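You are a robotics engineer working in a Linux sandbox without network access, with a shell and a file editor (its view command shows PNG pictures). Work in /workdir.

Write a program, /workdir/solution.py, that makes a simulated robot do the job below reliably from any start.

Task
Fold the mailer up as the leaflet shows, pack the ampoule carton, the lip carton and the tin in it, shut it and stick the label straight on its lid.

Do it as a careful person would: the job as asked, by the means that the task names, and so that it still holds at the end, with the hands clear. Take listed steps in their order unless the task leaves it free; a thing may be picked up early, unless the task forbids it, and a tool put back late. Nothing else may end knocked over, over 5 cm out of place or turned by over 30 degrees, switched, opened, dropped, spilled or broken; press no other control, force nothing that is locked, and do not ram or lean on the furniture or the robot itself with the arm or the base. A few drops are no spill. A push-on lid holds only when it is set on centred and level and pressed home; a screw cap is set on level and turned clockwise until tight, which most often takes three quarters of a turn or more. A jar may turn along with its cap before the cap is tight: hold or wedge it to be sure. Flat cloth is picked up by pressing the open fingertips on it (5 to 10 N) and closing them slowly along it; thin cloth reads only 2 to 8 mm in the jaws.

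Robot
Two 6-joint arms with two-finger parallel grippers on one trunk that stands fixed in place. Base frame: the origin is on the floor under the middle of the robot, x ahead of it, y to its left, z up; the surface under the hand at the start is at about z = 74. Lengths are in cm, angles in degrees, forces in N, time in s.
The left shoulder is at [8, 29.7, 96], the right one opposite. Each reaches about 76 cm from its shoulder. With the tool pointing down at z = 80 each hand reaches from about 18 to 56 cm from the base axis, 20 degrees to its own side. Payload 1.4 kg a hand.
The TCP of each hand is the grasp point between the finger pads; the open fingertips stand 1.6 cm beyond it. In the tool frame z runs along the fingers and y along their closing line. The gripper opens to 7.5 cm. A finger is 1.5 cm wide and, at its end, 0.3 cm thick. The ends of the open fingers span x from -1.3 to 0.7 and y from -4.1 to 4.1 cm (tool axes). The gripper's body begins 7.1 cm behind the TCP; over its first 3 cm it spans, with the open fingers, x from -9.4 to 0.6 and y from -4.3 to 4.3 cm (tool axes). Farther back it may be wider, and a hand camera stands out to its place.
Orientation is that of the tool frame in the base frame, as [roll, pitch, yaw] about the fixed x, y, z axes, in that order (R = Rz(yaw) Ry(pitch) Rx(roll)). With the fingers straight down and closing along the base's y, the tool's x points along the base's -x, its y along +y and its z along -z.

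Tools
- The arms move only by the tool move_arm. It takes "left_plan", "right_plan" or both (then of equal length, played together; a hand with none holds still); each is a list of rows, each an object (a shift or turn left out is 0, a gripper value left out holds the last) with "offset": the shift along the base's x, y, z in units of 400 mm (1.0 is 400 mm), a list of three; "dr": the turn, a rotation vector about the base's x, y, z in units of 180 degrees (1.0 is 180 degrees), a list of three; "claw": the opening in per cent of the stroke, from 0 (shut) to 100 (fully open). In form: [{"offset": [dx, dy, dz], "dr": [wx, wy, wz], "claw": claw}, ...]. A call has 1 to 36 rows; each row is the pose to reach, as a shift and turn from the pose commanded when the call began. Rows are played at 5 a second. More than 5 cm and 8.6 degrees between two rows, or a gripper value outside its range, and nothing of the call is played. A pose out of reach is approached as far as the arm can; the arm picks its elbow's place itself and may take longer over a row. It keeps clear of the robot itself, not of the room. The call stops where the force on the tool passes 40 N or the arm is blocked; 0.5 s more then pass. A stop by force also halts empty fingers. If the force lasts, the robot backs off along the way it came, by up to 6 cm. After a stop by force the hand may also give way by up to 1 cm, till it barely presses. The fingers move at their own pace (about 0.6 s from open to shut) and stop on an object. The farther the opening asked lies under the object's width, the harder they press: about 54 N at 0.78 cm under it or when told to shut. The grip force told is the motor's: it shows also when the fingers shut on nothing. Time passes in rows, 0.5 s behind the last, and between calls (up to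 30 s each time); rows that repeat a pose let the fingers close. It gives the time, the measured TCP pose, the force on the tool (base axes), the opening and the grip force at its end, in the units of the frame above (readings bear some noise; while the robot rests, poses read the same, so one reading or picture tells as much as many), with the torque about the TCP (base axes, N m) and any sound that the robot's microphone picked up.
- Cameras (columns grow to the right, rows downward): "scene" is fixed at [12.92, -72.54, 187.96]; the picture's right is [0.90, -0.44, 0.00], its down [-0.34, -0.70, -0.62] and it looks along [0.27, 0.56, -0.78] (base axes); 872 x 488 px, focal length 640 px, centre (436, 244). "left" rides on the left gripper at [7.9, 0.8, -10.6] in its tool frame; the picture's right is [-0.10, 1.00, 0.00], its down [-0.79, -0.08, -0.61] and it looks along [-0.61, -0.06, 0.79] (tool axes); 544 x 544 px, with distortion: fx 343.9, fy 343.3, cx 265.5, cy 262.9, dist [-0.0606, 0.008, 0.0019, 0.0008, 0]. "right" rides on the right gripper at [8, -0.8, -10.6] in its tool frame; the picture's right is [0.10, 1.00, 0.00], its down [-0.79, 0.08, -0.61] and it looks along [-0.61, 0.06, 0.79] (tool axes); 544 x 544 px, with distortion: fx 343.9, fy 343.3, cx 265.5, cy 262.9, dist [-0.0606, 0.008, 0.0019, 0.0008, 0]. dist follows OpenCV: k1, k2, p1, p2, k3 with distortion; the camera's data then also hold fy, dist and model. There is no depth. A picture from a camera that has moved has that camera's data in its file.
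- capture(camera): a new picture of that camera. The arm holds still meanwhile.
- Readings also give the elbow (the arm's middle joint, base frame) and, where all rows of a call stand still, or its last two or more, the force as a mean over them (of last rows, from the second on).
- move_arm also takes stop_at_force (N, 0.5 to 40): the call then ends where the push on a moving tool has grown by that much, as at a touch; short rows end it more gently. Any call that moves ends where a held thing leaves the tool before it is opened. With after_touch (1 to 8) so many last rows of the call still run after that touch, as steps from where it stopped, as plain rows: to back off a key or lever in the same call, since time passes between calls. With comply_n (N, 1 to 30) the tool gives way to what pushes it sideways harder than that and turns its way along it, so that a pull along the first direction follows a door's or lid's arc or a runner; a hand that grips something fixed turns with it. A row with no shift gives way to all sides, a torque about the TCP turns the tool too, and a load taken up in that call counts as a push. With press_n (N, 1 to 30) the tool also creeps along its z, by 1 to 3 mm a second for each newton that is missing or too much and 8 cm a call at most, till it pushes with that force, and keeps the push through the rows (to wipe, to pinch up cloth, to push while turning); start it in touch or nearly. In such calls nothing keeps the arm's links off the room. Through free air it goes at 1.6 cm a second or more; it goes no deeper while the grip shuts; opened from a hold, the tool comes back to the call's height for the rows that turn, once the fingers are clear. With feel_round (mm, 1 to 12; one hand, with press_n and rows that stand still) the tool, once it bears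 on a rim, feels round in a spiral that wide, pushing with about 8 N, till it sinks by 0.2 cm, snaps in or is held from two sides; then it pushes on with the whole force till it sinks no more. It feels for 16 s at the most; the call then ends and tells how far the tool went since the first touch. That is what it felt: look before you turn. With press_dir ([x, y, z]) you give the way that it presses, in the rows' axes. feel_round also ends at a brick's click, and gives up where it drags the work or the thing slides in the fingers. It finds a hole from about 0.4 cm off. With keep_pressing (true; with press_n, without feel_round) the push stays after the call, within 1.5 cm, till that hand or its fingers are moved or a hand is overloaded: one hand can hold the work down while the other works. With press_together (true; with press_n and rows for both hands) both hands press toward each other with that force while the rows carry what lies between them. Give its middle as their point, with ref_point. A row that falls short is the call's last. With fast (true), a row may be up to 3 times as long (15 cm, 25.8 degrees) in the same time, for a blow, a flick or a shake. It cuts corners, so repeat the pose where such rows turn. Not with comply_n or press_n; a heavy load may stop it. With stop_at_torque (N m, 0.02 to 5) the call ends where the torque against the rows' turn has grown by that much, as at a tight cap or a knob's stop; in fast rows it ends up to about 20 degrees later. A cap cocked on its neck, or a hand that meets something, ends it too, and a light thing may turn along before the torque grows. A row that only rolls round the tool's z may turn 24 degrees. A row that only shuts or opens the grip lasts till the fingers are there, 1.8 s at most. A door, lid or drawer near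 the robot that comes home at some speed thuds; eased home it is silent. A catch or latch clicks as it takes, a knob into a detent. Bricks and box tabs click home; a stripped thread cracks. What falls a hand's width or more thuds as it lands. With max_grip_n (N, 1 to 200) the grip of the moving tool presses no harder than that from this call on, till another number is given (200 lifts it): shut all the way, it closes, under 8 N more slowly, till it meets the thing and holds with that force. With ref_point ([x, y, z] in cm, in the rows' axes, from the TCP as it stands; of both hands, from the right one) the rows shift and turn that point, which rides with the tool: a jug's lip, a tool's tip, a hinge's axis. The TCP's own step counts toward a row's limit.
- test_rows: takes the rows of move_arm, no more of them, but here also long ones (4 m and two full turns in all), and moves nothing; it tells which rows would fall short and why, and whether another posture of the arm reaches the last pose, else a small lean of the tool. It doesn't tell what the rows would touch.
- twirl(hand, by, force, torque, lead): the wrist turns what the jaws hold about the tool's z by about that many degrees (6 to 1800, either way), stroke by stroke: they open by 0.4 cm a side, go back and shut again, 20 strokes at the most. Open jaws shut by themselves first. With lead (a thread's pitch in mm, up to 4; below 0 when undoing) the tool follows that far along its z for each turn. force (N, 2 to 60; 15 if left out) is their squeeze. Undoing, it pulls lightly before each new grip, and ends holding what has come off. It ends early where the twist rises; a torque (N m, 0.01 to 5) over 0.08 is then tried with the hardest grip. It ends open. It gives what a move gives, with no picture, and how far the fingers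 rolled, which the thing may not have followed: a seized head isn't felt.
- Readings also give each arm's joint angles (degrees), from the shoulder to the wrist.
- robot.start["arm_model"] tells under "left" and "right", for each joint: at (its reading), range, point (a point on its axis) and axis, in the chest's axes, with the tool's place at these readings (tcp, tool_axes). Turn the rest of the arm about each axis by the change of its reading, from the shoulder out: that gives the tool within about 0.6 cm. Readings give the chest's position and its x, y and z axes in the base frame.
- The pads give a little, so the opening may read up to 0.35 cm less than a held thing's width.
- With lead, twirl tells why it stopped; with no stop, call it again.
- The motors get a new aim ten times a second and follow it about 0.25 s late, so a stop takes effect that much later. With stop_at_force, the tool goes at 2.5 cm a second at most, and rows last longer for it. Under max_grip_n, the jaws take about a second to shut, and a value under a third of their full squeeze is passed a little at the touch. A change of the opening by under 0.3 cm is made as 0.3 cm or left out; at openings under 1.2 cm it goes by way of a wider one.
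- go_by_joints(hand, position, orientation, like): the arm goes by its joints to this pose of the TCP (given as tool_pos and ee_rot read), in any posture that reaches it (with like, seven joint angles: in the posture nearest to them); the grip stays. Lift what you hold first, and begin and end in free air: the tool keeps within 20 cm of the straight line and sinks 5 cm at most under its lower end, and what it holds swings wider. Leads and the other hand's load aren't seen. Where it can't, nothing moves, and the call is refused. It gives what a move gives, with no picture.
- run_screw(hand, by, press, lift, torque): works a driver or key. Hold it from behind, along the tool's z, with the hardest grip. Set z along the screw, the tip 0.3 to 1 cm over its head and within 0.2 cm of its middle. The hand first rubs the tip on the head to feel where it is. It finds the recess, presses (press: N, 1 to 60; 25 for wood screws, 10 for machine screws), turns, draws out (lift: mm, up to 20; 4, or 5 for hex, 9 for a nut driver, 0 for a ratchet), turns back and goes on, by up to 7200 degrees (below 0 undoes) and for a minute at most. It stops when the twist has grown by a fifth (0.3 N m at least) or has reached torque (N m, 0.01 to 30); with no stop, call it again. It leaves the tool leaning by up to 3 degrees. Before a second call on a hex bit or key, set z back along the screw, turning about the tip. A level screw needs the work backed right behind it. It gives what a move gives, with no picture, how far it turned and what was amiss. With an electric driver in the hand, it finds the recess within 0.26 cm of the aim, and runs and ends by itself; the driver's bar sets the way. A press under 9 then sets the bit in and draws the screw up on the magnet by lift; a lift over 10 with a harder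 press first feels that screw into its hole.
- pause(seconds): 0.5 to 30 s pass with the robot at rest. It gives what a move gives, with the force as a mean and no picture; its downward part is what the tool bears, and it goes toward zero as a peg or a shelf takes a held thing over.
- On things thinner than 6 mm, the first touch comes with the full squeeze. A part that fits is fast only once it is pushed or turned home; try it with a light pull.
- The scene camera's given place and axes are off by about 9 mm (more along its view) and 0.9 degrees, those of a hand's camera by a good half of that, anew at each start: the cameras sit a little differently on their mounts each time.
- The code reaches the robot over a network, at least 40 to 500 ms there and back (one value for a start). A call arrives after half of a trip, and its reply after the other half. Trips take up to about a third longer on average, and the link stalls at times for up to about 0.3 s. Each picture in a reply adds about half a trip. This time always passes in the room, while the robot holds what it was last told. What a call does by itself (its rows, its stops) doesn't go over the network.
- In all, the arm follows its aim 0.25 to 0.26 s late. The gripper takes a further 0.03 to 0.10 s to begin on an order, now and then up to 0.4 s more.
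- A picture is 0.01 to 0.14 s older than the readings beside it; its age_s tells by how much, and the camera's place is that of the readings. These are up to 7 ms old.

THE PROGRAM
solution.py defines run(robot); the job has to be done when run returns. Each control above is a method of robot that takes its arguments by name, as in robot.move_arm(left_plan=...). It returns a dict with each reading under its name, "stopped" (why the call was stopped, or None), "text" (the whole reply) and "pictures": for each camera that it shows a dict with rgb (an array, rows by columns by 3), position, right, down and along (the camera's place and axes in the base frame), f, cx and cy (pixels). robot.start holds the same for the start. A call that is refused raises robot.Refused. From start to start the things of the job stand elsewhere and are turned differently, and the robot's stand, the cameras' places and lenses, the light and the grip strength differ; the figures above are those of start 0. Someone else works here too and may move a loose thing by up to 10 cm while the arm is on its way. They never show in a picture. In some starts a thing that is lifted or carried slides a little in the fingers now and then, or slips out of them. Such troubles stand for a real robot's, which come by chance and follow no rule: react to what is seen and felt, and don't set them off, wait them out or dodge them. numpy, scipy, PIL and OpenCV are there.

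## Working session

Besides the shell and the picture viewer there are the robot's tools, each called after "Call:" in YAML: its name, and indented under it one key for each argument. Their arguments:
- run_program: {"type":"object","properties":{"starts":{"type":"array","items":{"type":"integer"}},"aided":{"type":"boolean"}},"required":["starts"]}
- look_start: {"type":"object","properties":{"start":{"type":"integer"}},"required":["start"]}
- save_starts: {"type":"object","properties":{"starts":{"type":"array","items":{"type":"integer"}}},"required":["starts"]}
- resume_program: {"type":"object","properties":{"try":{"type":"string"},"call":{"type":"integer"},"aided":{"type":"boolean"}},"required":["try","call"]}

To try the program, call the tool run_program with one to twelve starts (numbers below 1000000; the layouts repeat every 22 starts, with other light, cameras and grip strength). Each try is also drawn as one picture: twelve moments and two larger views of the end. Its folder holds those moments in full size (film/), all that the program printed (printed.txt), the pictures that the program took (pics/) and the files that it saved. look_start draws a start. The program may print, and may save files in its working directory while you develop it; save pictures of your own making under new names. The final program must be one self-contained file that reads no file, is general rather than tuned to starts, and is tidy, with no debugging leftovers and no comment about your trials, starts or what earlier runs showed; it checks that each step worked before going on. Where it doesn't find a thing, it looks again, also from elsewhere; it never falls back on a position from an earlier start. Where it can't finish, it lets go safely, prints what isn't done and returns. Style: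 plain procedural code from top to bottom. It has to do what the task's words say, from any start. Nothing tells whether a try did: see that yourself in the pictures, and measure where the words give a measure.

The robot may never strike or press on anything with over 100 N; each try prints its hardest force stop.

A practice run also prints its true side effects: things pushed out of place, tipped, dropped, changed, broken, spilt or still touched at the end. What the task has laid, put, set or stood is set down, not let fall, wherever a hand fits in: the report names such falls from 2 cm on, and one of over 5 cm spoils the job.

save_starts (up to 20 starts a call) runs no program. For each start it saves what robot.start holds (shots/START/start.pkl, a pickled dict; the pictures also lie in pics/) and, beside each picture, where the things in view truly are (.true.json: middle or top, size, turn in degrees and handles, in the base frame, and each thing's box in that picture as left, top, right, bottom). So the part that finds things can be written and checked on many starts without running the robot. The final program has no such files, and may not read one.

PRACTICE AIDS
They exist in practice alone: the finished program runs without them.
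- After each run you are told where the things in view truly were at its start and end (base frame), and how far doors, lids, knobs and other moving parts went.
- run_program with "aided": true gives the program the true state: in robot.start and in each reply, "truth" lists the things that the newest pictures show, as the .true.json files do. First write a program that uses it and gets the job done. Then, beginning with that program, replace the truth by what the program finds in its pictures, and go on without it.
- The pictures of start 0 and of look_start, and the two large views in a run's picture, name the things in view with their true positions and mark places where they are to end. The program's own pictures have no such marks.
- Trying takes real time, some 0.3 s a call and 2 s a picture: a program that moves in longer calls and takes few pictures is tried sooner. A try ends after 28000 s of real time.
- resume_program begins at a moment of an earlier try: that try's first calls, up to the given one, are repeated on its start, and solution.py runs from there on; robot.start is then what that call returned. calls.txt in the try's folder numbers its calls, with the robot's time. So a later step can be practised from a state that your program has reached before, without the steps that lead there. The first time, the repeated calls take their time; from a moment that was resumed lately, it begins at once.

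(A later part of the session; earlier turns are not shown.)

```bash
cd /workdir && cat src/35_look.py
```

```text
# ---------------------------------------------------------------- following the mailer

# What is estimated together: the errors of both arms and the mailer's pose. S.doubt is its covariance.
PARTS = {'left': slice(0, 12), 'right': slice(12, 24), 'mailer': slice(24, 27)}
ARM_SPREAD = np.array([0.8, 0.8, 1.2, 3.5, 2, 3.5, 1.1, 0.8, 0.5, 0.6, 0.7, 0.4])
POSTURE_SPREAD = np.array([0.1, 0.1, 0.1, 0.22, 0.22, 0.22, 0, 0, 0])
STILL, NUDGED, SHOVED, MOVED = (0.12, 0.12, 0.3), (1, 1, 4), (2.5, 2.5, 9), (8, 8, 25)


def picture(hand):
    return view_of(hand, S.robot.capture(camera=hand)['pictures'][hand])


def bearing(hand, read):
    """How the error of fingertips that read like this, and the mailer's pose, depend on what is estimated."""
    q, tips = joints_of(hand, [read]), as_true(hand, read)
    p, R = tip_poses(hand, q + 0.01 * np.eye(6), S.error[hand])
    slopes = np.zeros((9, 27))
    slopes[:6, PARTS[hand]] = np.c_[np.c_[p - tips.p, turn_between(tips.R, R)].T / 0.01, np.eye(6)]
    slopes[6:, PARTS['mailer']] = np.eye(3)
    return slopes


def first_doubt():
    """The joints may be off by degrees, but the resting fingertips only by millimetres."""
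    doubt = np.diag(np.r_[ARM_SPREAD, ARM_SPREAD, MOVED] ** 2)
    slopes = np.vstack([bearing(hand, reading(hand))[:3] for hand in HANDS])
    return doubt - doubt @ slopes.T @ np.linalg.solve(slopes @ doubt @ slopes.T + 0.35 ** 2 * np.eye(6), slopes @ doubt)


def best_fit(view, poses, guesses, spread):
    """Fits the mailer from each of these poses, and then from each guess at a fold."""
    place_camera(view)
    fit = SimpleNamespace(view=view, slopes=bearing(view.hand, view.read[view.hand]), all_doubt=S.doubt + np.diag(np.r_[np.zeros(24), spread] ** 2))
    fit.prior = fit.slopes @ fit.all_doubt @ fit.slopes.T + np.diag(POSTURE_SPREAD ** 2)
    doubt = np.diag(np.r_[np.zeros(9), [14 if name in guesses else 3 for name in NAMES[1:]]] ** 2)
    doubt[:9, :9] = fit.prior

    def tried(pose, folds, **options):
        result = fitted(view, np.r_[np.zeros(6), pose, [folds[name] for name in NAMES[1:]]], doubt, **options)
        return result.merit, pose, folds, result
    folds = {**S.folds, **{name: angles[0] for name, angles in guesses.items()}}
    if len(poses) > 3:
        rough = sorted((tried(pose, folds, scales=(45, 32, 22, 14, 9)) for pose in poses), key=lambda t: -t[0])
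        poses = [result.state[6:9] for *_, result in rough[:3]]
    best = max((tried(pose, folds) for pose in poses), key=lambda t: t[0])
    for name, angles in guesses.items():
        rival = max([best] + [tried(best[1], {**best[2], name: angle}) for angle in angles[1:]], key=lambda t: t[0])
        best = rival if rival[0] > best[0] + 0.012 else best
    vars(fit).update(vars(best[3]), pose=best[1], guessed=list(guesses))
    return fit


def learn(fit):
    """Takes a fit over into the estimates, if it explains its picture."""
    if fit.stray > 0.2 or fit.share < (0.3 if fit.stray > 0.05 else 0.15):
        return False
    gain = fit.all_doubt @ fit.slopes.T @ np.linalg.inv(fit.prior)
    change = gain @ (fit.state[:9] - np.r_[np.zeros(6), fit.pose])
    S.doubt = fit.all_doubt - gain @ (fit.prior - fit.doubt[:9, :9]) @ gain.T
    S.mailer = np.r_[fit.state[6:8], wrap(fit.state[8] + 90) - 90]
    for hand in HANDS:
        aim = as_read(hand, S.aim[hand])
        S.error[hand] = S.error[hand] + change[PARTS[hand]]
        S.aim[hand] = as_true(hand, aim)
    for name, angle, variance in zip(NAMES[1:], fit.state[9:], np.diag(fit.doubt)[9:]):
        if name in fit.guessed or variance < 2:
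            S.folds[name] = angle
    place_camera(fit.view)
    return True


def look(hand, guesses=None, spread=NUDGED):
    """Takes a picture and brings the mailer's pose and folds up to date.

    Guesses are angles that folds may have; the first holds unless the picture speaks for another.
    A picture that shows little of the mailer need only agree with what is known.
    """
    view = picture(hand)
    for allowed in (spread, SHOVED):
        fit = best_fit(view, [S.mailer], guesses or {}, allowed)
        if learn(fit) or not guesses and fit.stray < 0.08 and len(view.edges) > 40:
            return view
    raise Failed('the mailer is not as expected')


# ---------------------------------------------------------------- finding the other things

# Length, width and height, in the order of packing.
GOODS = {'ampoule carton': (11.5, 5.2, 1.6), 'lip carton': (8.5, 4.6, 1.6), 'tin': (5.6, 5.6, 1.7)}
TRAY_FLOOR = 0.4
LABEL_HALF = np.array([3.0, 4.0])


def block(long, wide, low, high):
    return np.array([*product((-long / 2, long / 2), (-wide / 2, wide / 2), (low, high))])


LABEL_CORNERS = block(*2 * LABEL_HALF, -0.005, 0.005)


def patches(mask, least=150, thinnest=1):
    """The outlines of the patches in a mask, largest first."""
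    mask = cv2.morphologyEx(cv2.morphologyEx(mask.astype(np.uint8), cv2.MORPH_OPEN, disc(1)), cv2.MORPH_CLOSE, disc(4))
    cv2.drawContours(mask, cv2.findContours(mask, cv2.RETR_EXTERNAL, cv2.CHAIN_APPROX_NONE)[0], -1, 1, cv2.FILLED)
    contours = cv2.findContours(cv2.morphologyEx(mask, cv2.MORPH_OPEN, disc(thinnest)), cv2.RETR_EXTERNAL, cv2.CHAIN_APPROX_NONE)[0]
    return [c[:, 0].astype(float) for c in sorted(contours, key=cv2.contourArea, reverse=True) if cv2.contourArea(c) > least]


def outside_of(corners, pixels):
    """How many pixels each of these lies outside the convex hull of the corners."""
    hull = corners[cv2.convexHull(np.float32(corners), returnPoints=False)[:, 0]]
    normals = (np.roll(hull, -1, 0) - hull)[:, ::-1] * (1, -1)
    normals /= np.maximum(length(normals), 1e-9)[:, None]
    return (pixels @ normals.T - (hull * normals).sum(1)).max(1) + 0.5


def own_outline(view, patch):
    """The points of a patch's outline that may be a convex body's own, and not those of print, glare or what hides it."""
    return patch[(outside_of(patch, patch) > -2) & in_sight(view, patch)]


def misses_of(view, corners, pixels):
    """How many pixels each of these lies off a convex body's outline. The body's sides may be too dark to tell."""
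    shown = projected(view, view.eye, corners)[0]
    return np.maximum(outside_of(shown, pixels), 0) + np.minimum(outside_of(shown[1::2], pixels), 0)


def fitted_body(view, corners, patch):
    """The pose on the table of a convex body with this outline, and the share of a whole outline that bears it out.

    The corners are listed in pairs: one of the underside, and the one above it.
    """
    pixels, place = own_outline(view, patch), on_level(view, patch.mean(0)[None], corners[1, 2])[0]
    if len(pixels) < 30:
        return None, 0
    slack = max(2.2, 0.2 * view.f / length(place - view.eye[0]))

    def misses(pose):
        return misses_of(view, placed(pose, corners), pixels) * 2.2 / slack
    fits = [least_squares(misses, (*place[:2], yaw), x_scale=(1, 1, 10), loss='soft_l1', max_nfev=20) for yaw in (0, 45, 90, 135)]
    pose = least_squares(misses, min(fits, key=lambda fit: fit.cost).x, x_scale=(1, 1, 10), loss='cauchy', max_nfev=20).x
    whole = cv2.arcLength(cv2.convexHull(np.float32(projected(view, view.eye, placed(pose, corners))[0])), True)
    return pose, ((abs(misses(pose)) < 2.2).sum() - (misses(pose) > 5).sum()) / (0.9 * whole)


def find_label(views):
    """The label is a white rectangle at the feeder's height, with the dark feeder round it. It faces the robot."""
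    found = [(0.35, None)]
    inside, around = ([(u, v, FEEDER_TOP) for u, v in spots] for spots in (product((-2, 0, 2), (0, 2, 3)), product((-4.3, 4.3), (1, 3, 5.5))))
    for view in views:
        for patch in patches(view.colours['white'], 600, 6)[:8]:
            pose, share = fitted_body(view, LABEL_CORNERS + FEEDER_TOP * Z, patch)
            if share > 0.35:
                pose[2] = wrap(pose[2] + 90, 180) - 90
                light, dark = (np.median(at_pixels(view.bright, projected(view, view.eye, placed(pose, spots))[0])) for spots in (inside, around))
                if dark < 0.6 * light:
                    found.append((share, pose))
    pose = max(found, key=lambda pair: pair[0])[1]
    if pose is not None:
        S.places.update(label=pose, feeder=np.r_[placed(pose, (0, 4.3, 0))[:2], pose[2]])
    return pose is not None


def body_of(name, level):
    long, wide, high = GOODS[name]
    if long > wide:
        return block(long, wide, level, level + high)
    return np.array([(*np.multiply(cos_sin(angle), wide / 2), z) for angle in range(0, 360, 15) for z in (level, level + high)])


def find_good(views, name, level=TRAY_FLOOR):
    """The pose of one of the goods, told by its colour, or None. Glare may part it in two."""
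    found = [(None, 0.4)]
    for view in views:
        parts = patches(view.colours[name])[:2]
        found += [fitted_body(view, body_of(name, level), patch) for patch in parts + [np.vstack(parts) for _ in parts[1:]]]
    return max(found, key=lambda pair: pair[1])[0]


# ---------------------------------------------------------------- looking over the table

# The table as a grid of square centimetres.
TABLE_CELLS = np.stack(np.meshgrid(np.arange(10, 100), np.arange(-70, 70), [TABLE]), -1)[:, :, 0]
# Where the hands look from: place of the right hand, and its lean, forward tilt, yaw and spin.
LOOKOUTS = [((33, -33, 26), (0, 6, 0, 0)), ((32, -15, 26), (15, 5, 10, 0)), ((36, -15, 22), (15, 0, 0, 90))]
FURTHER_LOOKOUTS = [((36, -46, 26), (0, 12, 0, 0)), ((36, -22, 30), (-15, 22, 0, 0))]


def map_table(views):
    """Finds the table's front edge, the places where something stands on it, and the room round them."""
    cells = TABLE_CELLS.reshape(-1, 3)
    free, taken = np.zeros((2, len(cells)))
    for view in views:
        pixels, depth = projected(view, view.eye, cells)
        seen = in_sight(view, pixels) & (depth > 5)
        axes, _, seen_from = posed(np.r_[np.zeros(6), S.mailer, [S.folds[name] for name in NAMES[1:]]], view.eye[0])
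        hidden = np.isfinite(first_hit(axes, seen_from, cells - view.eye[0]))
        wood = at_pixels(view.colours['wood'], pixels)
        free += seen & wood
        taken += seen & ~wood & ~hidden
    free, taken = (image.reshape(TABLE_CELLS.shape[:2]) for image in (free, taken))
    ahead = TABLE_CELLS[0, :, 0]
    bare = (free > 3 * taken)[25:-25].sum(0) > 0.6 * (free + taken > 0)[25:-25].sum(0) + 5
    S.edge = ahead[bare.argmax()]
    clutter = cv2.morphologyEx(np.uint8((taken > 4 * free) & (ahead > S.edge + 1)), cv2.MORPH_OPEN, np.ones((3, 3), np.uint8))
    S.clutter = TABLE_CELLS[clutter > 0]
    S.room = cv2.distanceTransform(1 - clutter, cv2.DIST_L2, 5) - cv2.distanceTransform(clutter, cv2.DIST_L2, 5) - 0.5 + clutter


def room_at(points):
    return at_pixels(S.room, points[:, :2] - TABLE_CELLS[0, 0, :2])


def search_poses(view):
    """Poses round the middle of the card in a picture, in all turns."""
    height = mailer_points(S.folds)[:, 2].mean() - TABLE
    points = on_level(view, view.grid[view.on_card], height)
    middle = np.average(points, 0, length(points - view.eye[0]) ** 3)
    own = (mailer_points(S.folds).mean(0) - placed(S.mailer, np.zeros(3))) @ about(Z, S.mailer[2])
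    return [np.r_[(middle - about(Z, yaw) @ own)[:2], yaw] for yaw in range(0, 360, 15)]


def look_from(lookouts):
    views = []
    for (x, y, z), posture in lookouts:
        arrive({hand: at(hand, (-y, x, z), tool(*posture), FULL_GAP * (hand not in S.held), pose=(0, 0, -90)) for hand in HANDS})
        views += [picture(hand) for hand in HANDS]
    return views


def find_mailer(views, unsure=()):
    """Searches these views for the mailer, and for the angles of the folds that are unsure. Tells whether it was found."""
    found = False
    for view in sorted(views, key=lambda view: -len(view.edges)):
        place_camera(view)
        if len(view.edges) > 150:
            guesses = {name: (S.folds[name], *range(-30 if 'ear' in name else 0, 121, 30)) for name in unsure}
            fit = best_fit(view, [S.mailer], guesses, STILL if found else MOVED)
            if not found and fit.merit < 0.55:
                fit = max(fit, best_fit(view, search_poses(view), guesses, MOVED), key=lambda fit: fit.merit)
            found |= learn(fit)
    return found


def survey():
    """Looks over the table from several places. This also tells how far the hands and their cameras are off."""
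    S.views = []
    for lookouts in (LOOKOUTS, FURTHER_LOOKOUTS):
        S.views += look_from(lookouts)
        for hand in HANDS:
            if not S.mount[hand].any():
                errors = [error for error in (mount_error(view) for view in S.views if view.hand == hand) if error is not None]
                S.mount[hand] = np.median(errors, 0) if errors else S.mount[hand]
        found = find_mailer(S.views, S.unsure)
        for view in S.views:
            place_camera(view)
        if found and (find_label([view for view in S.views if view.hand == 'right']) or 'label' in S.places):
            return map_table(S.views)
    raise Failed('the label is not to be seen' if found else 'the mailer is not to be seen')
```

```bash
cd /workdir && sed -n 573,680p runs/080_start9/log.txt | cut -c1-230; ls runs/080_start9 runs/080_start9/film | head -70 | tr '\n' ' '
```

```text
== 501_take_label t=836.0
#504 cap r 36.9,1.0,-88 t0 lbe:90 lfe:90 liw:93 llW:91 low:90 lwT:86 row:90 rwT:80
   label True [ 42.65 -36.96 -92.  ] [ 42.1 -36.4 -92. ]
#506 take_label r tip 37.8 0.7 7.8 err -0.4 -0.3 -0.0 F 1 -3 1 g3.92 | 36.9,1.0,-88 t0 lbe:90 lfe:90 liw:93 llW:91 low:90 lwT:86 row:90 rwT:80
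#507 take_label r tip 37.8 0.6 7.7 err -0.3 -0.3 -0.1 F -1 -3 1 g0.0 | 36.9,1.0,-88 t0 lbe:90 lfe:90 liw:93 llW:91 low:90 lwT:86 row:90 rwT:80
#508 take_label r tip 37.8 0.8 13.9 err -0.3 -0.2 0.4 F 1 -1 -3 g0.0 | 36.9,1.0,-88 t0 lbe:90 lfe:90 liw:93 llW:91 low:90 lwT:86 row:90 rwT:80
== 508_lay_label t=857.2
  TRAVEL right lay_label room 0.5 margin 13 cloud 0.5 ball 56 row 0/22 at [39.  4.  8.] table 16.0 beam 9.0 arm 19.7
#510 true_up r tip 2.2 -0.6 15.0 err -0.5 0.2 0.2 F -2 -0 1 g0.0 | 36.9,1.0,-88 t0 bw:91 fw:89 l:91 rbe:90 rfe:90 riw:100 rlW:103 row:90 rwT:80 tf:88
#512 cap l 36.9,1.0,-88 t0 bw:91 fw:89 lwT:86 l:91 rfe:90 riw:100 rlW:103 row:90 rwT:80 tf:88
   fit l ok sh 0.53 st 0.00 n808 cam 0.0 0.0 M 37.3 0.7 -88 (d 0.4 -0.3 -0.5)
   in hand Hold(yaw=20, spin=90, u=np.float64(0.5814342436536368), v=np.float64(-2.7)) None {'name': 'label', 'centre': [47.4, -36.4, 81.5], 'size': [6.0, 8.0, 0.0], 'yaw': -80.0, 'tilt': 0, 'foot_top_z': [81.5, 81.5]}
#515 cap l 36.9,1.0,-88 t0 lbe:90 lfe:90 liw:93 llW:91 low:90 lwT:86 rfe:90 rwT:80
#516 cap r 36.9,1.0,-88 t0 lbe:90 lfe:90 liw:93 llW:91 low:90 lwT:86 rfe:90 rwT:80
   label True [ 47.77 -36.87 -80.08] [ 47.4 -36.4 -80. ]
PRINT Trying again, as the label stayed on the feeder.
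#517 back_off l tip 32.4 -3.7 25.8 err -0.0 -0.1 -0.1 F 0 3 2 g7.51 | 36.9,1.0,-88 t0 lbe:90 lfe:90 liw:93 llW:91 low:90 lwT:86 rfe:90 rwT:80
#517 back_off r tip 34.1 -5.3 26.4 err 0.2 -0.0 0.0 F -0 0 -1 g0.0 | 36.9,1.0,-88 t0 lbe:90 lfe:90 liw:93 llW:91 low:90 lwT:86 rfe:90 rwT:80
#520 cap l 36.9,1.0,-88 t0 lbe:90 lfe:90 liw:93 llW:91 low:90 lwT:86 rfe:90 rwT:80
#521 cap r 36.9,1.0,-88 t0 lbe:90 lfe:90 liw:93 llW:91 low:90 lwT:86 rfe:90 rwT:80
#524 cap l 36.9,1.0,-88 t0 lfe:90 liw:93 llW:91 low:90 lwT:86 rfe:90 riw:100 rlW:103 row:90 rwT:80
#525 cap r 36.9,1.0,-88 t0 lfe:90 liw:93 llW:91 low:90 lwT:86 rfe:90 riw:100 rlW:103 row:90 rwT:80
#528 cap l 36.9,1.0,-88 t0 lbe:90 lfe:90 liw:93 llW:91 low:90 lwT:86 riw:100 rlW:103 row:90 rwT:80
#529 cap r 36.9,1.0,-88 t0 lbe:90 lfe:90 liw:93 llW:91 low:90 lwT:86 riw:100 rlW:103 row:90 rwT:80
   fit r ok sh 0.77 st 0.01 n713 cam 0.1 0.2 M 37.1 0.6 -87 (d 0.2 -0.4 0.9)
   fit l ok sh 0.80 st 0.00 n694 cam 0.1 0.2 M 37.1 0.5 -87 (d 0.2 -0.5 0.7)
   fit l ok sh 0.68 st 0.01 n345 cam 0.1 0.1 M 37.2 0.6 -87 (d 0.3 -0.4 0.6)
   fit r ok sh 0.80 st 0.01 n265 cam 0.0 0.1 M 37.2 0.5 -87 (d 0.3 -0.5 0.7)
   fit r ok sh 0.69 st 0.01 n226 cam 0.0 0.1 M 37.2 0.5 -87 (d 0.3 -0.5 0.6)
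   label True [ 47.87 -36.49 -78.94] [ 47.4 -36.4 -80. ]
== 529_take_label t=895.3
#532 cap r 36.9,1.0,-88 t0 lbe:90 lfe:90 liw:93 llW:91 low:90 lwT:86 l:91 rwT:80
   label True [ 48.13 -36.87 -79.41] [ 47.4 -36.4 -80. ]
#534 take_label r tip 38.4 4.4 5.9 err 0.8 -2.1 -1.9 F -2 -7 3 g4.0 | 36.9,1.0,-88 t0 lbe:90 lfe:90 liw:93 llW:91 low:90 lwT:86 row:90 rwT:80
#535 take_label r tip 39.7 4.0 6.7 err 2.1 -2.4 -1.1 F -2 -12 2 g0.89 | 36.9,1.0,-88 t0 lbe:90 lfe:90 liw:93 llW:91 low:90 lwT:86 row:90 rwT:80
   TEXT stopped in row 5 (right hand): the held thing left the tool; the commanded pose is now the measured one [] [0.3, -1.0, -0.7] [1.4, -0.1, 0.4]
#536 take_label r tip 38.4 6.1 12.6 err 0.8 -0.4 -0.9 F 0 1 0 g0.0 | 36.9,1.0,-88 t0 lbe:90 lfe:90 liw:93 llW:91 low:90 lwT:86 row:90 rwT:80
PRINT Trying again, as a hand was stopped on its way.
#537 back_off l tip 26.9 -5.1 20.0 err 0.0 0.0 0.0 F -0 0 -1 g0.0 | 36.9,1.0,-88 t0 lbe:90 lfe:90 liw:93 llW:91 low:90 lwT:86 row:90 rwT:80
#537 back_off r tip 38.4 6.1 12.6 err -0.0 0.0 -0.0 F -0 -1 0 g0.0 | 36.9,1.0,-88 t0 lbe:90 lfe:90 liw:93 llW:91 low:90 lwT:86 row:90 rwT:80
#538 back_off r tip 36.1 -1.4 19.2 err -0.2 0.2 0.4 F 1 3 -0 g0.0 | 36.9,1.0,-88 t0 lbe:90 lfe:90 liw:93 llW:91 low:90 lwT:86 row:90 rwT:80
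#541 cap l 36.9,1.0,-88 t0 lfe:90 liw:93 llW:91 low:90 lwT:86 rfe:90 row:90 rwT:80
#542 cap r 36.9,1.0,-88 t0 lfe:90 liw:93 llW:91 low:90 lwT:86 rfe:90 row:90 rwT:80
#545 cap l 36.9,1.0,-88 t0 lfe:90 liw:93 llW:91 low:90 lwT:86 rfe:90 riw:100 rlW:103 row:90 rwT:80
#546 cap r 36.9,1.0,-88 t0 lfe:90 liw:93 llW:91 low:90 lwT:86 rfe:90 riw:100 rlW:103 row:90 rwT:80
#549 cap l 36.9,1.0,-88 t0 lfe:90 liw:93 llW:91 low:90 lwT:86 rfe:90 riw:100 rlW:103 row:90 rwT:80
#550 cap r 36.9,1.0,-88 t0 lfe:90 liw:93 llW:91 low:90 lwT:86 rfe:90 riw:100 rlW:103 row:90 rwT:80
   fit r ok sh 0.78 st 0.00 n662 cam 0.1 0.2 M 37.1 0.7 -87 (d 0.2 -0.3 0.9)
   fit l ok sh 0.83 st 0.00 n571 cam 0.1 0.2 M 37.2 0.4 -87 (d 0.3 -0.6 0.7)
   fit l ok sh 0.82 st 0.00 n269 cam 0.0 0.0 M 37.2 0.4 -87 (d 0.3 -0.6 0.6)
   fit r ok sh 0.68 st 0.00 n236 cam 0.0 0.0 M 37.2 0.5 -87 (d 0.3 -0.5 0.5)
   fit r ok sh 0.75 st 0.01 n206 cam 0.0 0.1 M 37.3 0.4 -87 (d 0.4 -0.6 0.7)
   label True [ 48.44 -36.39 -77.73] [ 47.9 -36.5 -78. ]
== 550_lay_label t=941.8
  TRAVEL right lay_label room -3.0 margin 6 cloud 3.0 ball 55 row 18/19 at [2. 2. 7.] table 15.4 beam 5.5 arm -2.0
   TEXT  ['right hand out of reach, approached as far as the arm can: row 19 (row 19: the arm would meet the other arm; short by 2.4 cm and 0.0 degrees)'] [-2.7, 1.2, -1.7] [-1.5, -5.0, 0.0]
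   TEXT  ['right hand out of reach, approached as far as the arm can: row 1 (row 1: the arm would meet the other arm; short by 2.5 cm and 0.0 degrees)'] [-2.8, 2.4, -1.7] [-1.5, -5.1, 0.1]
  TRAVEL left lay_label room -3.0 margin 2 cloud 12.0 ball 39 row 29/30 at [-1.  1.  7.] table 26.4 beam 16.8 arm -2.0
#554 cap l 36.9,1.0,-88 t0 bw:91 fw:89 lwT:86 l:91 rfe:90 riw:100 rlW:103 row:90 rwT:80 tf:88
   fit l ok sh 0.62 st 0.00 n518 cam 0.0 0.0 M 37.5 0.7 -87 (d 0.6 -0.3 0.9)
   in hand Hold(yaw=-20, spin=90, u=np.float64(-0.5814342436536368), v=np.float64(-2.7)) None {'name': 'label', 'centre': [47.9, -36.5, 81.5], 'size': [6.0, 8.0, 0.0], 'yaw': -78.0, 'tilt': 0, 'foot_top_z': [81.5, 81.6]}
#557 cap l 36.9,1.0,-88 t0 lbe:90 lfe:90 liw:93 llW:91 low:90 lwT:86 rfe:90 rwT:80
#558 cap r 36.9,1.0,-88 t0 lbe:90 lfe:90 liw:93 llW:91 low:90 lwT:86 rfe:90 rwT:80
   label True [ 48.21 -36.88 -78.8 ] [ 47.9 -36.5 -78. ]
PRINT Trying again, as the label stayed on the feeder.
#559 back_off l tip 32.6 -2.9 26.2 err 0.0 -0.0 0.0 F -1 -2 -1 g7.51 | 36.9,1.0,-88 t0 lbe:90 lfe:90 liw:93 llW:91 low:90 lwT:86 rfe:90 rwT:80
#559 back_off r tip 33.5 -6.2 26.3 err 0.0 -0.0 0.0 F -0 -3 -2 g0.0 | 36.9,1.0,-88 t0 lbe:90 lfe:90 liw:93 llW:91 low:90 lwT:86 rfe:90 rwT:80
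#562 cap l 36.9,1.0,-88 t0 lbe:90 lfe:90 liw:93 llW:91 low:90 lwT:86 rfe:90 rwT:80
#563 cap r 36.9,1.0,-88 t0 lbe:90 lfe:90 liw:93 llW:91 low:90 lwT:86 rfe:90 rwT:80
#566 cap l 36.9,1.0,-88 t0 lfe:90 liw:93 llW:91 low:90 lwT:86 rfe:90 riw:100 rlW:103 row:90 rwT:80
#567 cap r 36.9,1.0,-88 t0 lfe:90 liw:93 llW:91 low:90 lwT:86 rfe:90 riw:100 rlW:103 row:90 rwT:80
#570 cap l 36.9,1.0,-88 t0 lfe:90 liw:93 llW:91 low:90 lwT:86 rfe:90 riw:100 rlW:103 row:90 rwT:80
#571 cap r 36.9,1.0,-88 t0 lfe:90 liw:93 llW:91 low:90 lwT:86 rfe:90 riw:100 rlW:103 row:90 rwT:80
   fit r ok sh 0.80 st 0.00 n724 cam 0.1 0.2 M 37.1 0.7 -87 (d 0.2 -0.3 0.9)
   fit l ok sh 0.84 st 0.00 n583 cam 0.1 0.1 M 37.2 0.5 -87 (d 0.3 -0.5 0.7)
   fit l ok sh 0.82 st 0.01 n280 cam 0.0 0.0 M 37.2 0.5 -87 (d 0.3 -0.5 0.7)
   fit r ok sh 0.84 st 0.00 n265 cam 0.0 0.0 M 37.2 0.4 -87 (d 0.3 -0.6 0.8)
   fit r ok sh 0.68 st 0.02 n231 cam 0.0 0.0 M 37.2 0.4 -87 (d 0.3 -0.6 0.7)
   label True [ 48.22 -36.73 -77.36] [ 47.9 -36.5 -78. ]
== 571_take_label t=984.5
#574 cap r 36.9,1.0,-88 t0 lbe:90 lfe:90 liw:93 llW:91 low:90 lwT:86 l:91 rwT:80
   label True [ 48.56 -36.95 -78.16] [ 47.9 -36.5 -78. ]
#576 take_label r tip 38.2 4.8 5.6 err -0.0 -2.2 -2.2 F -1 -12 5 g4.0 | 36.9,1.0,-88 t0 lbe:90 lfe:90 liw:93 llW:91 low:90 lwT:86 row:90 rwT:80
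   TEXT stopped in row 1 (right hand): the force on the tool passed its limit at 41 N (the readings are from after the stop); the commanded pose is now the measured one [] [0.7, 0.5, -0.2] [-2.4, 1.0, 2.4]
   TEXT stopped in row 4 (right hand): the force on the tool passed its limit at 42 N (the readings are from after the stop); the commanded pose is now the measured one [] [-0.7, 1.2, -0.3] [-0.7, 0.3, -0.3]
   TEXT stopped in row 4 (right hand): the force on the tool passed its limit at 42 N (the readings are from after the stop); the commanded pose is now the measured one [] [-2.5, 0.4, -0.4] [-3.2, 0.2, 1.9]
#579 take_label r tip 38.7 5.2 6.5 err 0.4 -1.7 -1.3 F -0 -3 2 g1.89 | 36.9,1.0,-88 t0 lbe:90 lfe:90 liw:93 llW:91 low:90 lwT:86 row:90 rwT:80
PRINT Stopped, as a hand was stopped on its way. Not done: sticking the label on.
#580 back_off l tip 27.0 -4.8 20.1 err 0.1 -0.0 0.0 F -0 0 -0 g0.0 | 36.9,1.0,-88 t0 lbe:90 lfe:90 liw:93 llW:91 low:90 lwT:86 row:90 rwT:80
#580 back_off r tip 38.6 5.2 6.5 err -0.1 -0.0 0.0 F -0 -1 2 g3.7 | 36.9,1.0,-88 t0 lbe:90 lfe:90 liw:93 llW:91 low:90 lwT:86 row:90 rwT:80
#581 back_off r tip 39.6 -2.2 13.6 err -0.1 0.0 0.3 F -1 3 -1 g3.7 | 36.9,1.0,-88 t0 lbe:90 lfe:90 liw:93 llW:91 low:90 lwT:86 l:91 rwT:80
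END 1016.7 36.9,1.0,-88 t0 lfe:90 liw:93 llW:91 low:90 lwT:86 rfe:90 riw:100 row:90 rwT:80 {'ampoule carton': ([37.9, 1.2, 75.1], 180.0), 'lip carton': ([37.3, 2.0, 76.7], 92.0), 'tin': ([37.9, 1.5, 78.3], -23.0), 'label': ([49.2,
runs/080_start9: calls.txt cp_012_fold_front_wall.pkl cp_065_fold_front_ear_right.pkl cp_112_fold_front_ear_left.pkl cp_149_fold_back_ear_right.pkl cp_183_fold_back_ear_left.pkl cp_200_build_left_wall.pkl cp_288_build_right_wall.pkl cp_385_take_good_ampoule_carton.pkl cp_393_lay_good_left_ampoule_carton.pkl cp_400_take_good_lip_carton.pkl cp_408_lay_good_left_lip_carton.pkl cp_416_take_good_tin.pkl cp_423_lay_good_left_tin.pkl cp_430_fold_lid_flaps.pkl cp_492_shut_lid.pkl cp_501_take_label.pkl cp_508_lay_label.pkl cp_529_take_label.pkl cp_550_lay_label.pkl cp_571_take_label.pkl film film.png log.txt looks.pkl pics printed.txt solution.py  runs/080_start9/film: 00_0s.png 01_40s.png 02_82s.png 03_119s.png 04_168s.png 05_240s.png 06_333s.png 07_466s.png 08_646s.png 09_756s.png 10_886s.png 11_1017s.png 
```

```bash
cd /workdir && for k in 8 4 10 18 12 6 20 19 3 16 2; do echo "start $k"; awk '/== .*take_label/{f=1} /== .*lay_label/{f=0} f' runs/080_start$k/log.txt | cut -c1-230 | tail -5; done; cat dev/pic.py
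```

```text
start 8
   label True [ 40.77 -33.35 -70.84] [ 41.4 -33.4 -70. ]
  TRAVEL right take_label room 1.0 margin 12 cloud 1.0 ball 39 row 18/19 at [42. -4.  6.] table 3.5 beam 5.2 arm 47.8
#453 take_label r tip 38.0 -2.0 7.9 err -0.1 -0.2 0.1 F 5 1 -2 g4.0 | 37.5,3.1,-85 t0 lbe:90 lfe:90 liw:103 low:90 lwT:76 l:91 row:90 rwT:90
#454 take_label r tip 38.0 -1.8 8.5 err -0.0 -0.0 0.7 F 2 -1 0 g0.0 | 37.5,3.1,-85 t0 lbe:90 lfe:90 liw:103 low:90 lwT:76 l:91 row:90 rwT:90
#455 take_label r tip 37.9 -1.8 13.5 err -0.2 0.1 0.0 F 6 1 -4 g0.0 | 37.5,3.1,-85 t0 fw:89 lbe:90 lfe:90 liw:103 low:90 lwT:76 l:91 tf:88
start 4
   label True [ 47.02 -34.55 -70.42] [ 47.1 -34.2 -70. ]
  TRAVEL right take_label room 1.0 margin 6 cloud 1.0 ball 39 row 17/18 at [42.  4.  6.] table 4.0 beam 5.4 arm 49.0
#432 take_label r tip 37.7 5.9 7.5 err -0.1 -0.1 -0.3 F 5 2 -2 g4.0 | 38.4,1.7,-89 t0 lbe:90 lfe:90 liw:95 llW:91 low:90 lwT:85 rbe:90 row:90
#433 take_label r tip 37.6 6.0 8.4 err -0.2 -0.0 0.6 F 1 -2 0 g0.02 | 38.4,1.7,-89 t0 lbe:90 lfe:90 liw:95 llW:91 low:90 lwT:85 row:90 rwT:88
#434 take_label r tip 37.6 6.2 13.6 err -0.2 0.2 0.1 F -0 0 -3 g0.02 | 38.4,1.7,-89 t0 lbe:90 lfe:90 liw:95 llW:91 low:90 lwT:85 l:91 rwT:88
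start 10
#526 cap r 38.1,3.1,-88 t0 lbe:90 lfe:90 liw:93 llW:93 low:90 lwT:87 rfe:90 row:90 rwT:91
   label True [ 41.79 -27.7  -82.05] [ 41.8 -27.7 -82. ]
#528 take_label r tip 31.9 0.6 7.4 err -0.1 -0.1 -0.4 F 1 -3 2 g3.92 | 38.1,3.1,-88 t0 lfe:90 llW:93 low:90 lwT:87 rbe:90 rfe:90 riw:89 row:90 rwT:91
#529 take_label r tip 31.9 1.2 8.4 err -0.1 0.5 0.6 F 2 -6 6 g0.0 | 38.1,3.1,-88 t0 lfe:90 llW:93 low:90 lwT:87 rbe:90 rfe:90 riw:89 row:90 rwT:91
#530 take_label r tip 31.9 0.7 13.6 err -0.1 0.0 0.1 F 0 -2 -3 g0.0 | 38.1,3.1,-88 t0 lbe:90 lfe:90 liw:93 llW:93 low:90 lwT:87 rfe:90 row:90 rwT:91
start 18
#435 cap r 37.9,1.4,-88 t0 lbe:90 lfe:90 liw:95 llW:93 low:90 lwT:84 row:90 rwT:86
   label True [ 46.85 -36.5  -71.05] [ 47. -36. -71.]
#437 take_label r tip 37.6 5.5 7.4 err -0.3 -0.1 -0.4 F -1 -1 1 g4.14 | 37.9,1.4,-88 t0 lbe:90 lfe:90 liw:95 llW:93 low:90 lwT:84 row:90 rwT:86
#438 take_label r tip 37.7 6.1 8.4 err -0.2 0.5 0.6 F -0 -5 5 g0.02 | 37.9,1.4,-88 t0 lbe:90 lfe:90 liw:95 llW:93 low:90 lwT:84 row:90 rwT:86
#439 take_label r tip 37.7 5.5 13.6 err -0.3 -0.1 0.1 F 0 -1 -3 g0.02 | 37.9,1.4,-88 t0 lbe:90 lfe:90 liw:95 llW:93 low:90 lwT:84 row:90 rwT:86
start 12
   label True [ 55.43 -28.57 -78.52] [ 55.8 -28.7 -79. ]
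#488 true_up r tip 31.1 9.9 8.0 err -0.0 0.3 0.0 F -1 0 1 g4.15 | 38.7,3.2,-88 t0 lfe:90 liw:94 llW:90 low:90 lwT:86 rbe:90 riw:90 rlW:103 row:90 rwT:89
#489 take_label r tip 32.1 13.2 7.9 err 0.1 -0.3 0.1 F 0 -3 3 g4.15 | 38.7,3.2,-88 t0 lbe:90 lfe:90 liw:94 llW:90 low:90 lwT:86 rbe:90 riw:90 row:90 rwT:89
#490 take_label r tip 32.1 13.2 7.8 err 0.1 -0.3 0.0 F -0 -3 2 g0.02 | 38.7,3.2,-88 t0 lbe:90 lfe:90 liw:94 llW:90 low:90 lwT:86 rbe:90 riw:90 row:90 rwT:89
#491 take_label r tip 32.2 13.2 13.6 err 0.3 -0.3 0.1 F -1 3 -4 g0.02 | 38.7,3.2,-88 t0 lbe:90 lfe:90 liw:94 llW:90 low:90 lwT:86 rbe:90 riw:90 row:90 rwT:89
start 6
#460 cap r 38.0,-3.2,-91 t0 lbe:90 lfe:90 liw:94 llW:92 low:90 lwT:85 l:90 tf:90
   label True [ 57.01 -49.97 -88.18] [ 56.7 -49.5 -88. ]
#462 take_label r tip 45.7 16.8 7.8 err -0.2 0.4 0.0 F -0 -2 2 g3.94 | 38.0,-3.2,-91 t0 lbe:90 lfe:90 liw:94 llW:92 low:90 lwT:85 l:90 tf:90
#463 take_label r tip 45.7 16.8 7.6 err -0.2 0.3 -0.2 F -3 -4 2 g0.03 | 38.0,-3.2,-91 t0 lbe:90 lfe:90 liw:94 llW:92 low:90 lwT:85 l:90 tf:90
#464 take_label r tip 45.8 16.7 13.7 err -0.2 0.3 0.2 F 1 2 -3 g0.03 | 38.0,-3.2,-91 t0 lbe:90 lfe:90 liw:94 llW:92 low:90 lwT:85 l:90 tf:90
start 20
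#486 cap r 38.8,4.4,-89 t0 lbe:90 lfe:90 liw:92 llW:93 low:90 lwT:88 l:91 rbe:90 row:90 rwT:89
   label True [ 45.45 -29.   -94.84] [ 45.9 -29.1 -95. ]
#488 take_label r tip 32.7 4.0 7.6 err 0.2 0.1 -0.2 F -1 -2 3 g4.03 | 38.8,4.4,-89 t0 lfe:90 liw:92 llW:93 low:90 lwT:88 rbe:90 rfe:90 riw:91 row:90 rwT:89
#489 take_label r tip 32.6 4.2 7.8 err 0.1 0.2 0.0 F -0 -2 2 g0.02 | 38.8,4.4,-89 t0 lfe:90 liw:92 llW:93 low:90 lwT:88 rbe:90 rfe:90 riw:91 row:90 rwT:89
#490 take_label r tip 32.8 3.9 13.4 err 0.2 -0.0 -0.1 F 0 0 -3 g0.02 | 38.8,4.4,-89 t0 lbe:90 lfe:90 liw:92 llW:93 low:90 lwT:88 rbe:90 riw:91 row:90 rwT:89
start 19
#426 cap r 38.6,0.3,-90 t0 lbe:90 lfe:90 liw:99 llW:91 low:90 lwT:81 row:90 rwT:89
   label True [ 46.53 -35.78 -87.27] [ 46.3 -35.6 -87. ]
#428 take_label r tip 35.4 4.9 7.5 err 0.0 0.0 -0.3 F -1 -1 2 g3.9 | 38.6,0.3,-90 t0 lfe:90 liw:99 llW:91 low:90 lwT:81 rbe:90 riw:91 row:90 rwT:89
#429 take_label r tip 35.4 5.0 8.0 err 0.1 0.1 0.2 F -2 -3 4 g0.02 | 38.6,0.3,-90 t0 lfe:90 liw:99 llW:91 low:90 lwT:81 rbe:90 riw:91 row:90 rwT:89
#430 take_label r tip 35.4 5.0 13.7 err 0.1 0.1 0.2 F 0 -1 -3 g0.02 | 38.6,0.3,-90 t0 lbe:90 lfe:90 liw:99 llW:91 low:90 lwT:81 rbe:90 row:90 rwT:89
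start 3
   label True [ 41.43 -39.43 -84.6 ] [ 41.6 -39.6 -84. ]
  TRAVEL right take_label room 0.6 margin 9 cloud 0.6 ball 39 row 19/21 at [43. -3.  8.] table 2.4 beam 2.9 arm 50.9
#463 take_label r tip 40.1 -0.8 8.0 err 0.1 -0.2 0.2 F 6 -1 -3 g3.94 | 39.6,-0.8,-90 t0 lbe:90 lfe:90 liw:93 low:90 lwT:86 l:91 riw:89 row:90 rwT:90
#464 take_label r tip 40.0 -0.8 8.4 err 0.1 -0.1 0.6 F 2 -1 0 g0.0 | 39.6,-0.8,-90 t0 lbe:90 lfe:90 liw:93 low:90 lwT:86 l:91 riw:89 row:90 rwT:90
#465 take_label r tip 39.9 -0.7 13.8 err -0.0 0.0 0.3 F 2 1 -3 g0.0 | 39.6,-0.8,-90 t0 fw:89 lbe:90 lfe:90 liw:93 low:90 lwT:86 l:91 row:90 rwT:90
start 16
   label True [ 45.38 -34.38 -92.77] [ 45.7 -34.3 -93. ]
#475 true_up r tip 33.8 0.4 7.4 err 0.0 -0.1 -0.6 F 2 -1 -0 g3.96 | 38.4,2.2,-89 t0 lfe:90 liw:94 low:90 lwT:86 rbe:90 rfe:90 riw:97 row:90 rwT:82
#476 take_label r tip 35.3 3.9 7.4 err -0.2 -0.2 -0.4 F -1 -1 4 g3.96 | 38.4,2.2,-89 t0 lbe:90 lfe:90 liw:94 llW:93 low:90 lwT:86 rbe:90 row:90 rwT:82
#477 take_label r tip 35.3 4.0 8.2 err -0.2 -0.1 0.4 F -2 -4 6 g0.02 | 38.4,2.2,-89 t0 lbe:90 lfe:90 liw:94 llW:93 low:90 lwT:86 rbe:90 row:90 rwT:82
#478 take_label r tip 35.5 3.5 13.4 err -0.0 -0.6 -0.1 F 0 -1 -3 g0.02 | 38.4,2.2,-89 t0 lbe:90 lfe:90 liw:94 llW:93 low:90 lwT:86 row:90 rwT:82
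start 2
#484 cap r 39.0,-0.2,-89 t0 fw:89 lbe:90 lfe:90 liw:93 llW:91 low:90 lwT:86 l:91 tf:88
   label True [ 41.27 -43.25 -69.29] [ 41.7 -43.3 -69. ]
#486 take_label r tip 44.5 -0.5 7.7 err -0.1 -0.0 -0.1 F -3 -1 -0 g3.98 | 39.0,-0.2,-89 t0 fw:89 lbe:90 lfe:90 liw:93 llW:91 low:90 lwT:86 l:91 tf:88
#487 take_label r tip 44.5 -0.5 8.3 err -0.0 0.1 0.5 F 2 -1 -0 g0.02 | 39.0,-0.2,-89 t0 fw:89 lbe:90 lfe:90 liw:93 llW:91 low:90 lwT:86 l:91 tf:88
#488 take_label r tip 44.3 -0.5 13.6 err -0.2 0.1 0.1 F -3 1 -2 g0.02 | 39.0,-0.2,-89 t0 fw:89 lbe:90 lfe:90 liw:93 llW:91 low:90 lwT:86 l:91 tf:88
#!/usr/bin/env python3
"""pic.py run call call ... -> v/a.png"""
import sys,glob,pickle
from PIL import Image, ImageDraw
d=sorted(glob.glob('/workdir/runs/'+sys.argv[1]))[-1]
L=pickle.load(open(d+'/looks.pkl','rb'))
fs=sorted(glob.glob(d+'/pics/*.png'))
fs=[f for f in fs if not f.split('/')[-1].startswith('000_')][-len(L):]
want=[int(a) for a in sys.argv[2:]]
sel=[(l['call'],f) for l,f in zip(L,fs) if l['call'] in want]
n=min(len(sel),3) if len(sel)!=4 else 2
o=Image.new('RGB',(544*n,544*((len(sel)+n-1)//n)))
for i,(c,f) in enumerate(sel):
    im=Image.open(f).convert('RGB'); ImageDraw.Draw(im).text((4,4),str(c)+' '+f.split('/')[-1],fill=(255,255,0)); o.paste(im,(544*(i%n),544*(i//n)))
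o.save('/workdir/v/a.png'); print(len(L),len(fs),[c for c,f in sel])
```

```bash
cd /workdir && python3 dev/pic.py 080_start9 504 516 532 512 && grep -n "^ *50[3-9]\b" runs/080_start9/calls.txt | cut -c1-400; grep -rn -i "someone\|moved" runs/080_start9/printed.txt | head
```

```text
125 125 [504, 512, 516, 532]
503:503 845.0 s move_arm
504:504 845.1 s capture
505:505 851.3 s move_arm
506:506 853.0 s move_arm
507:507 855.3 s move_arm
508:508 857.2 s move_arm
509:509 862.1 s move_arm
```

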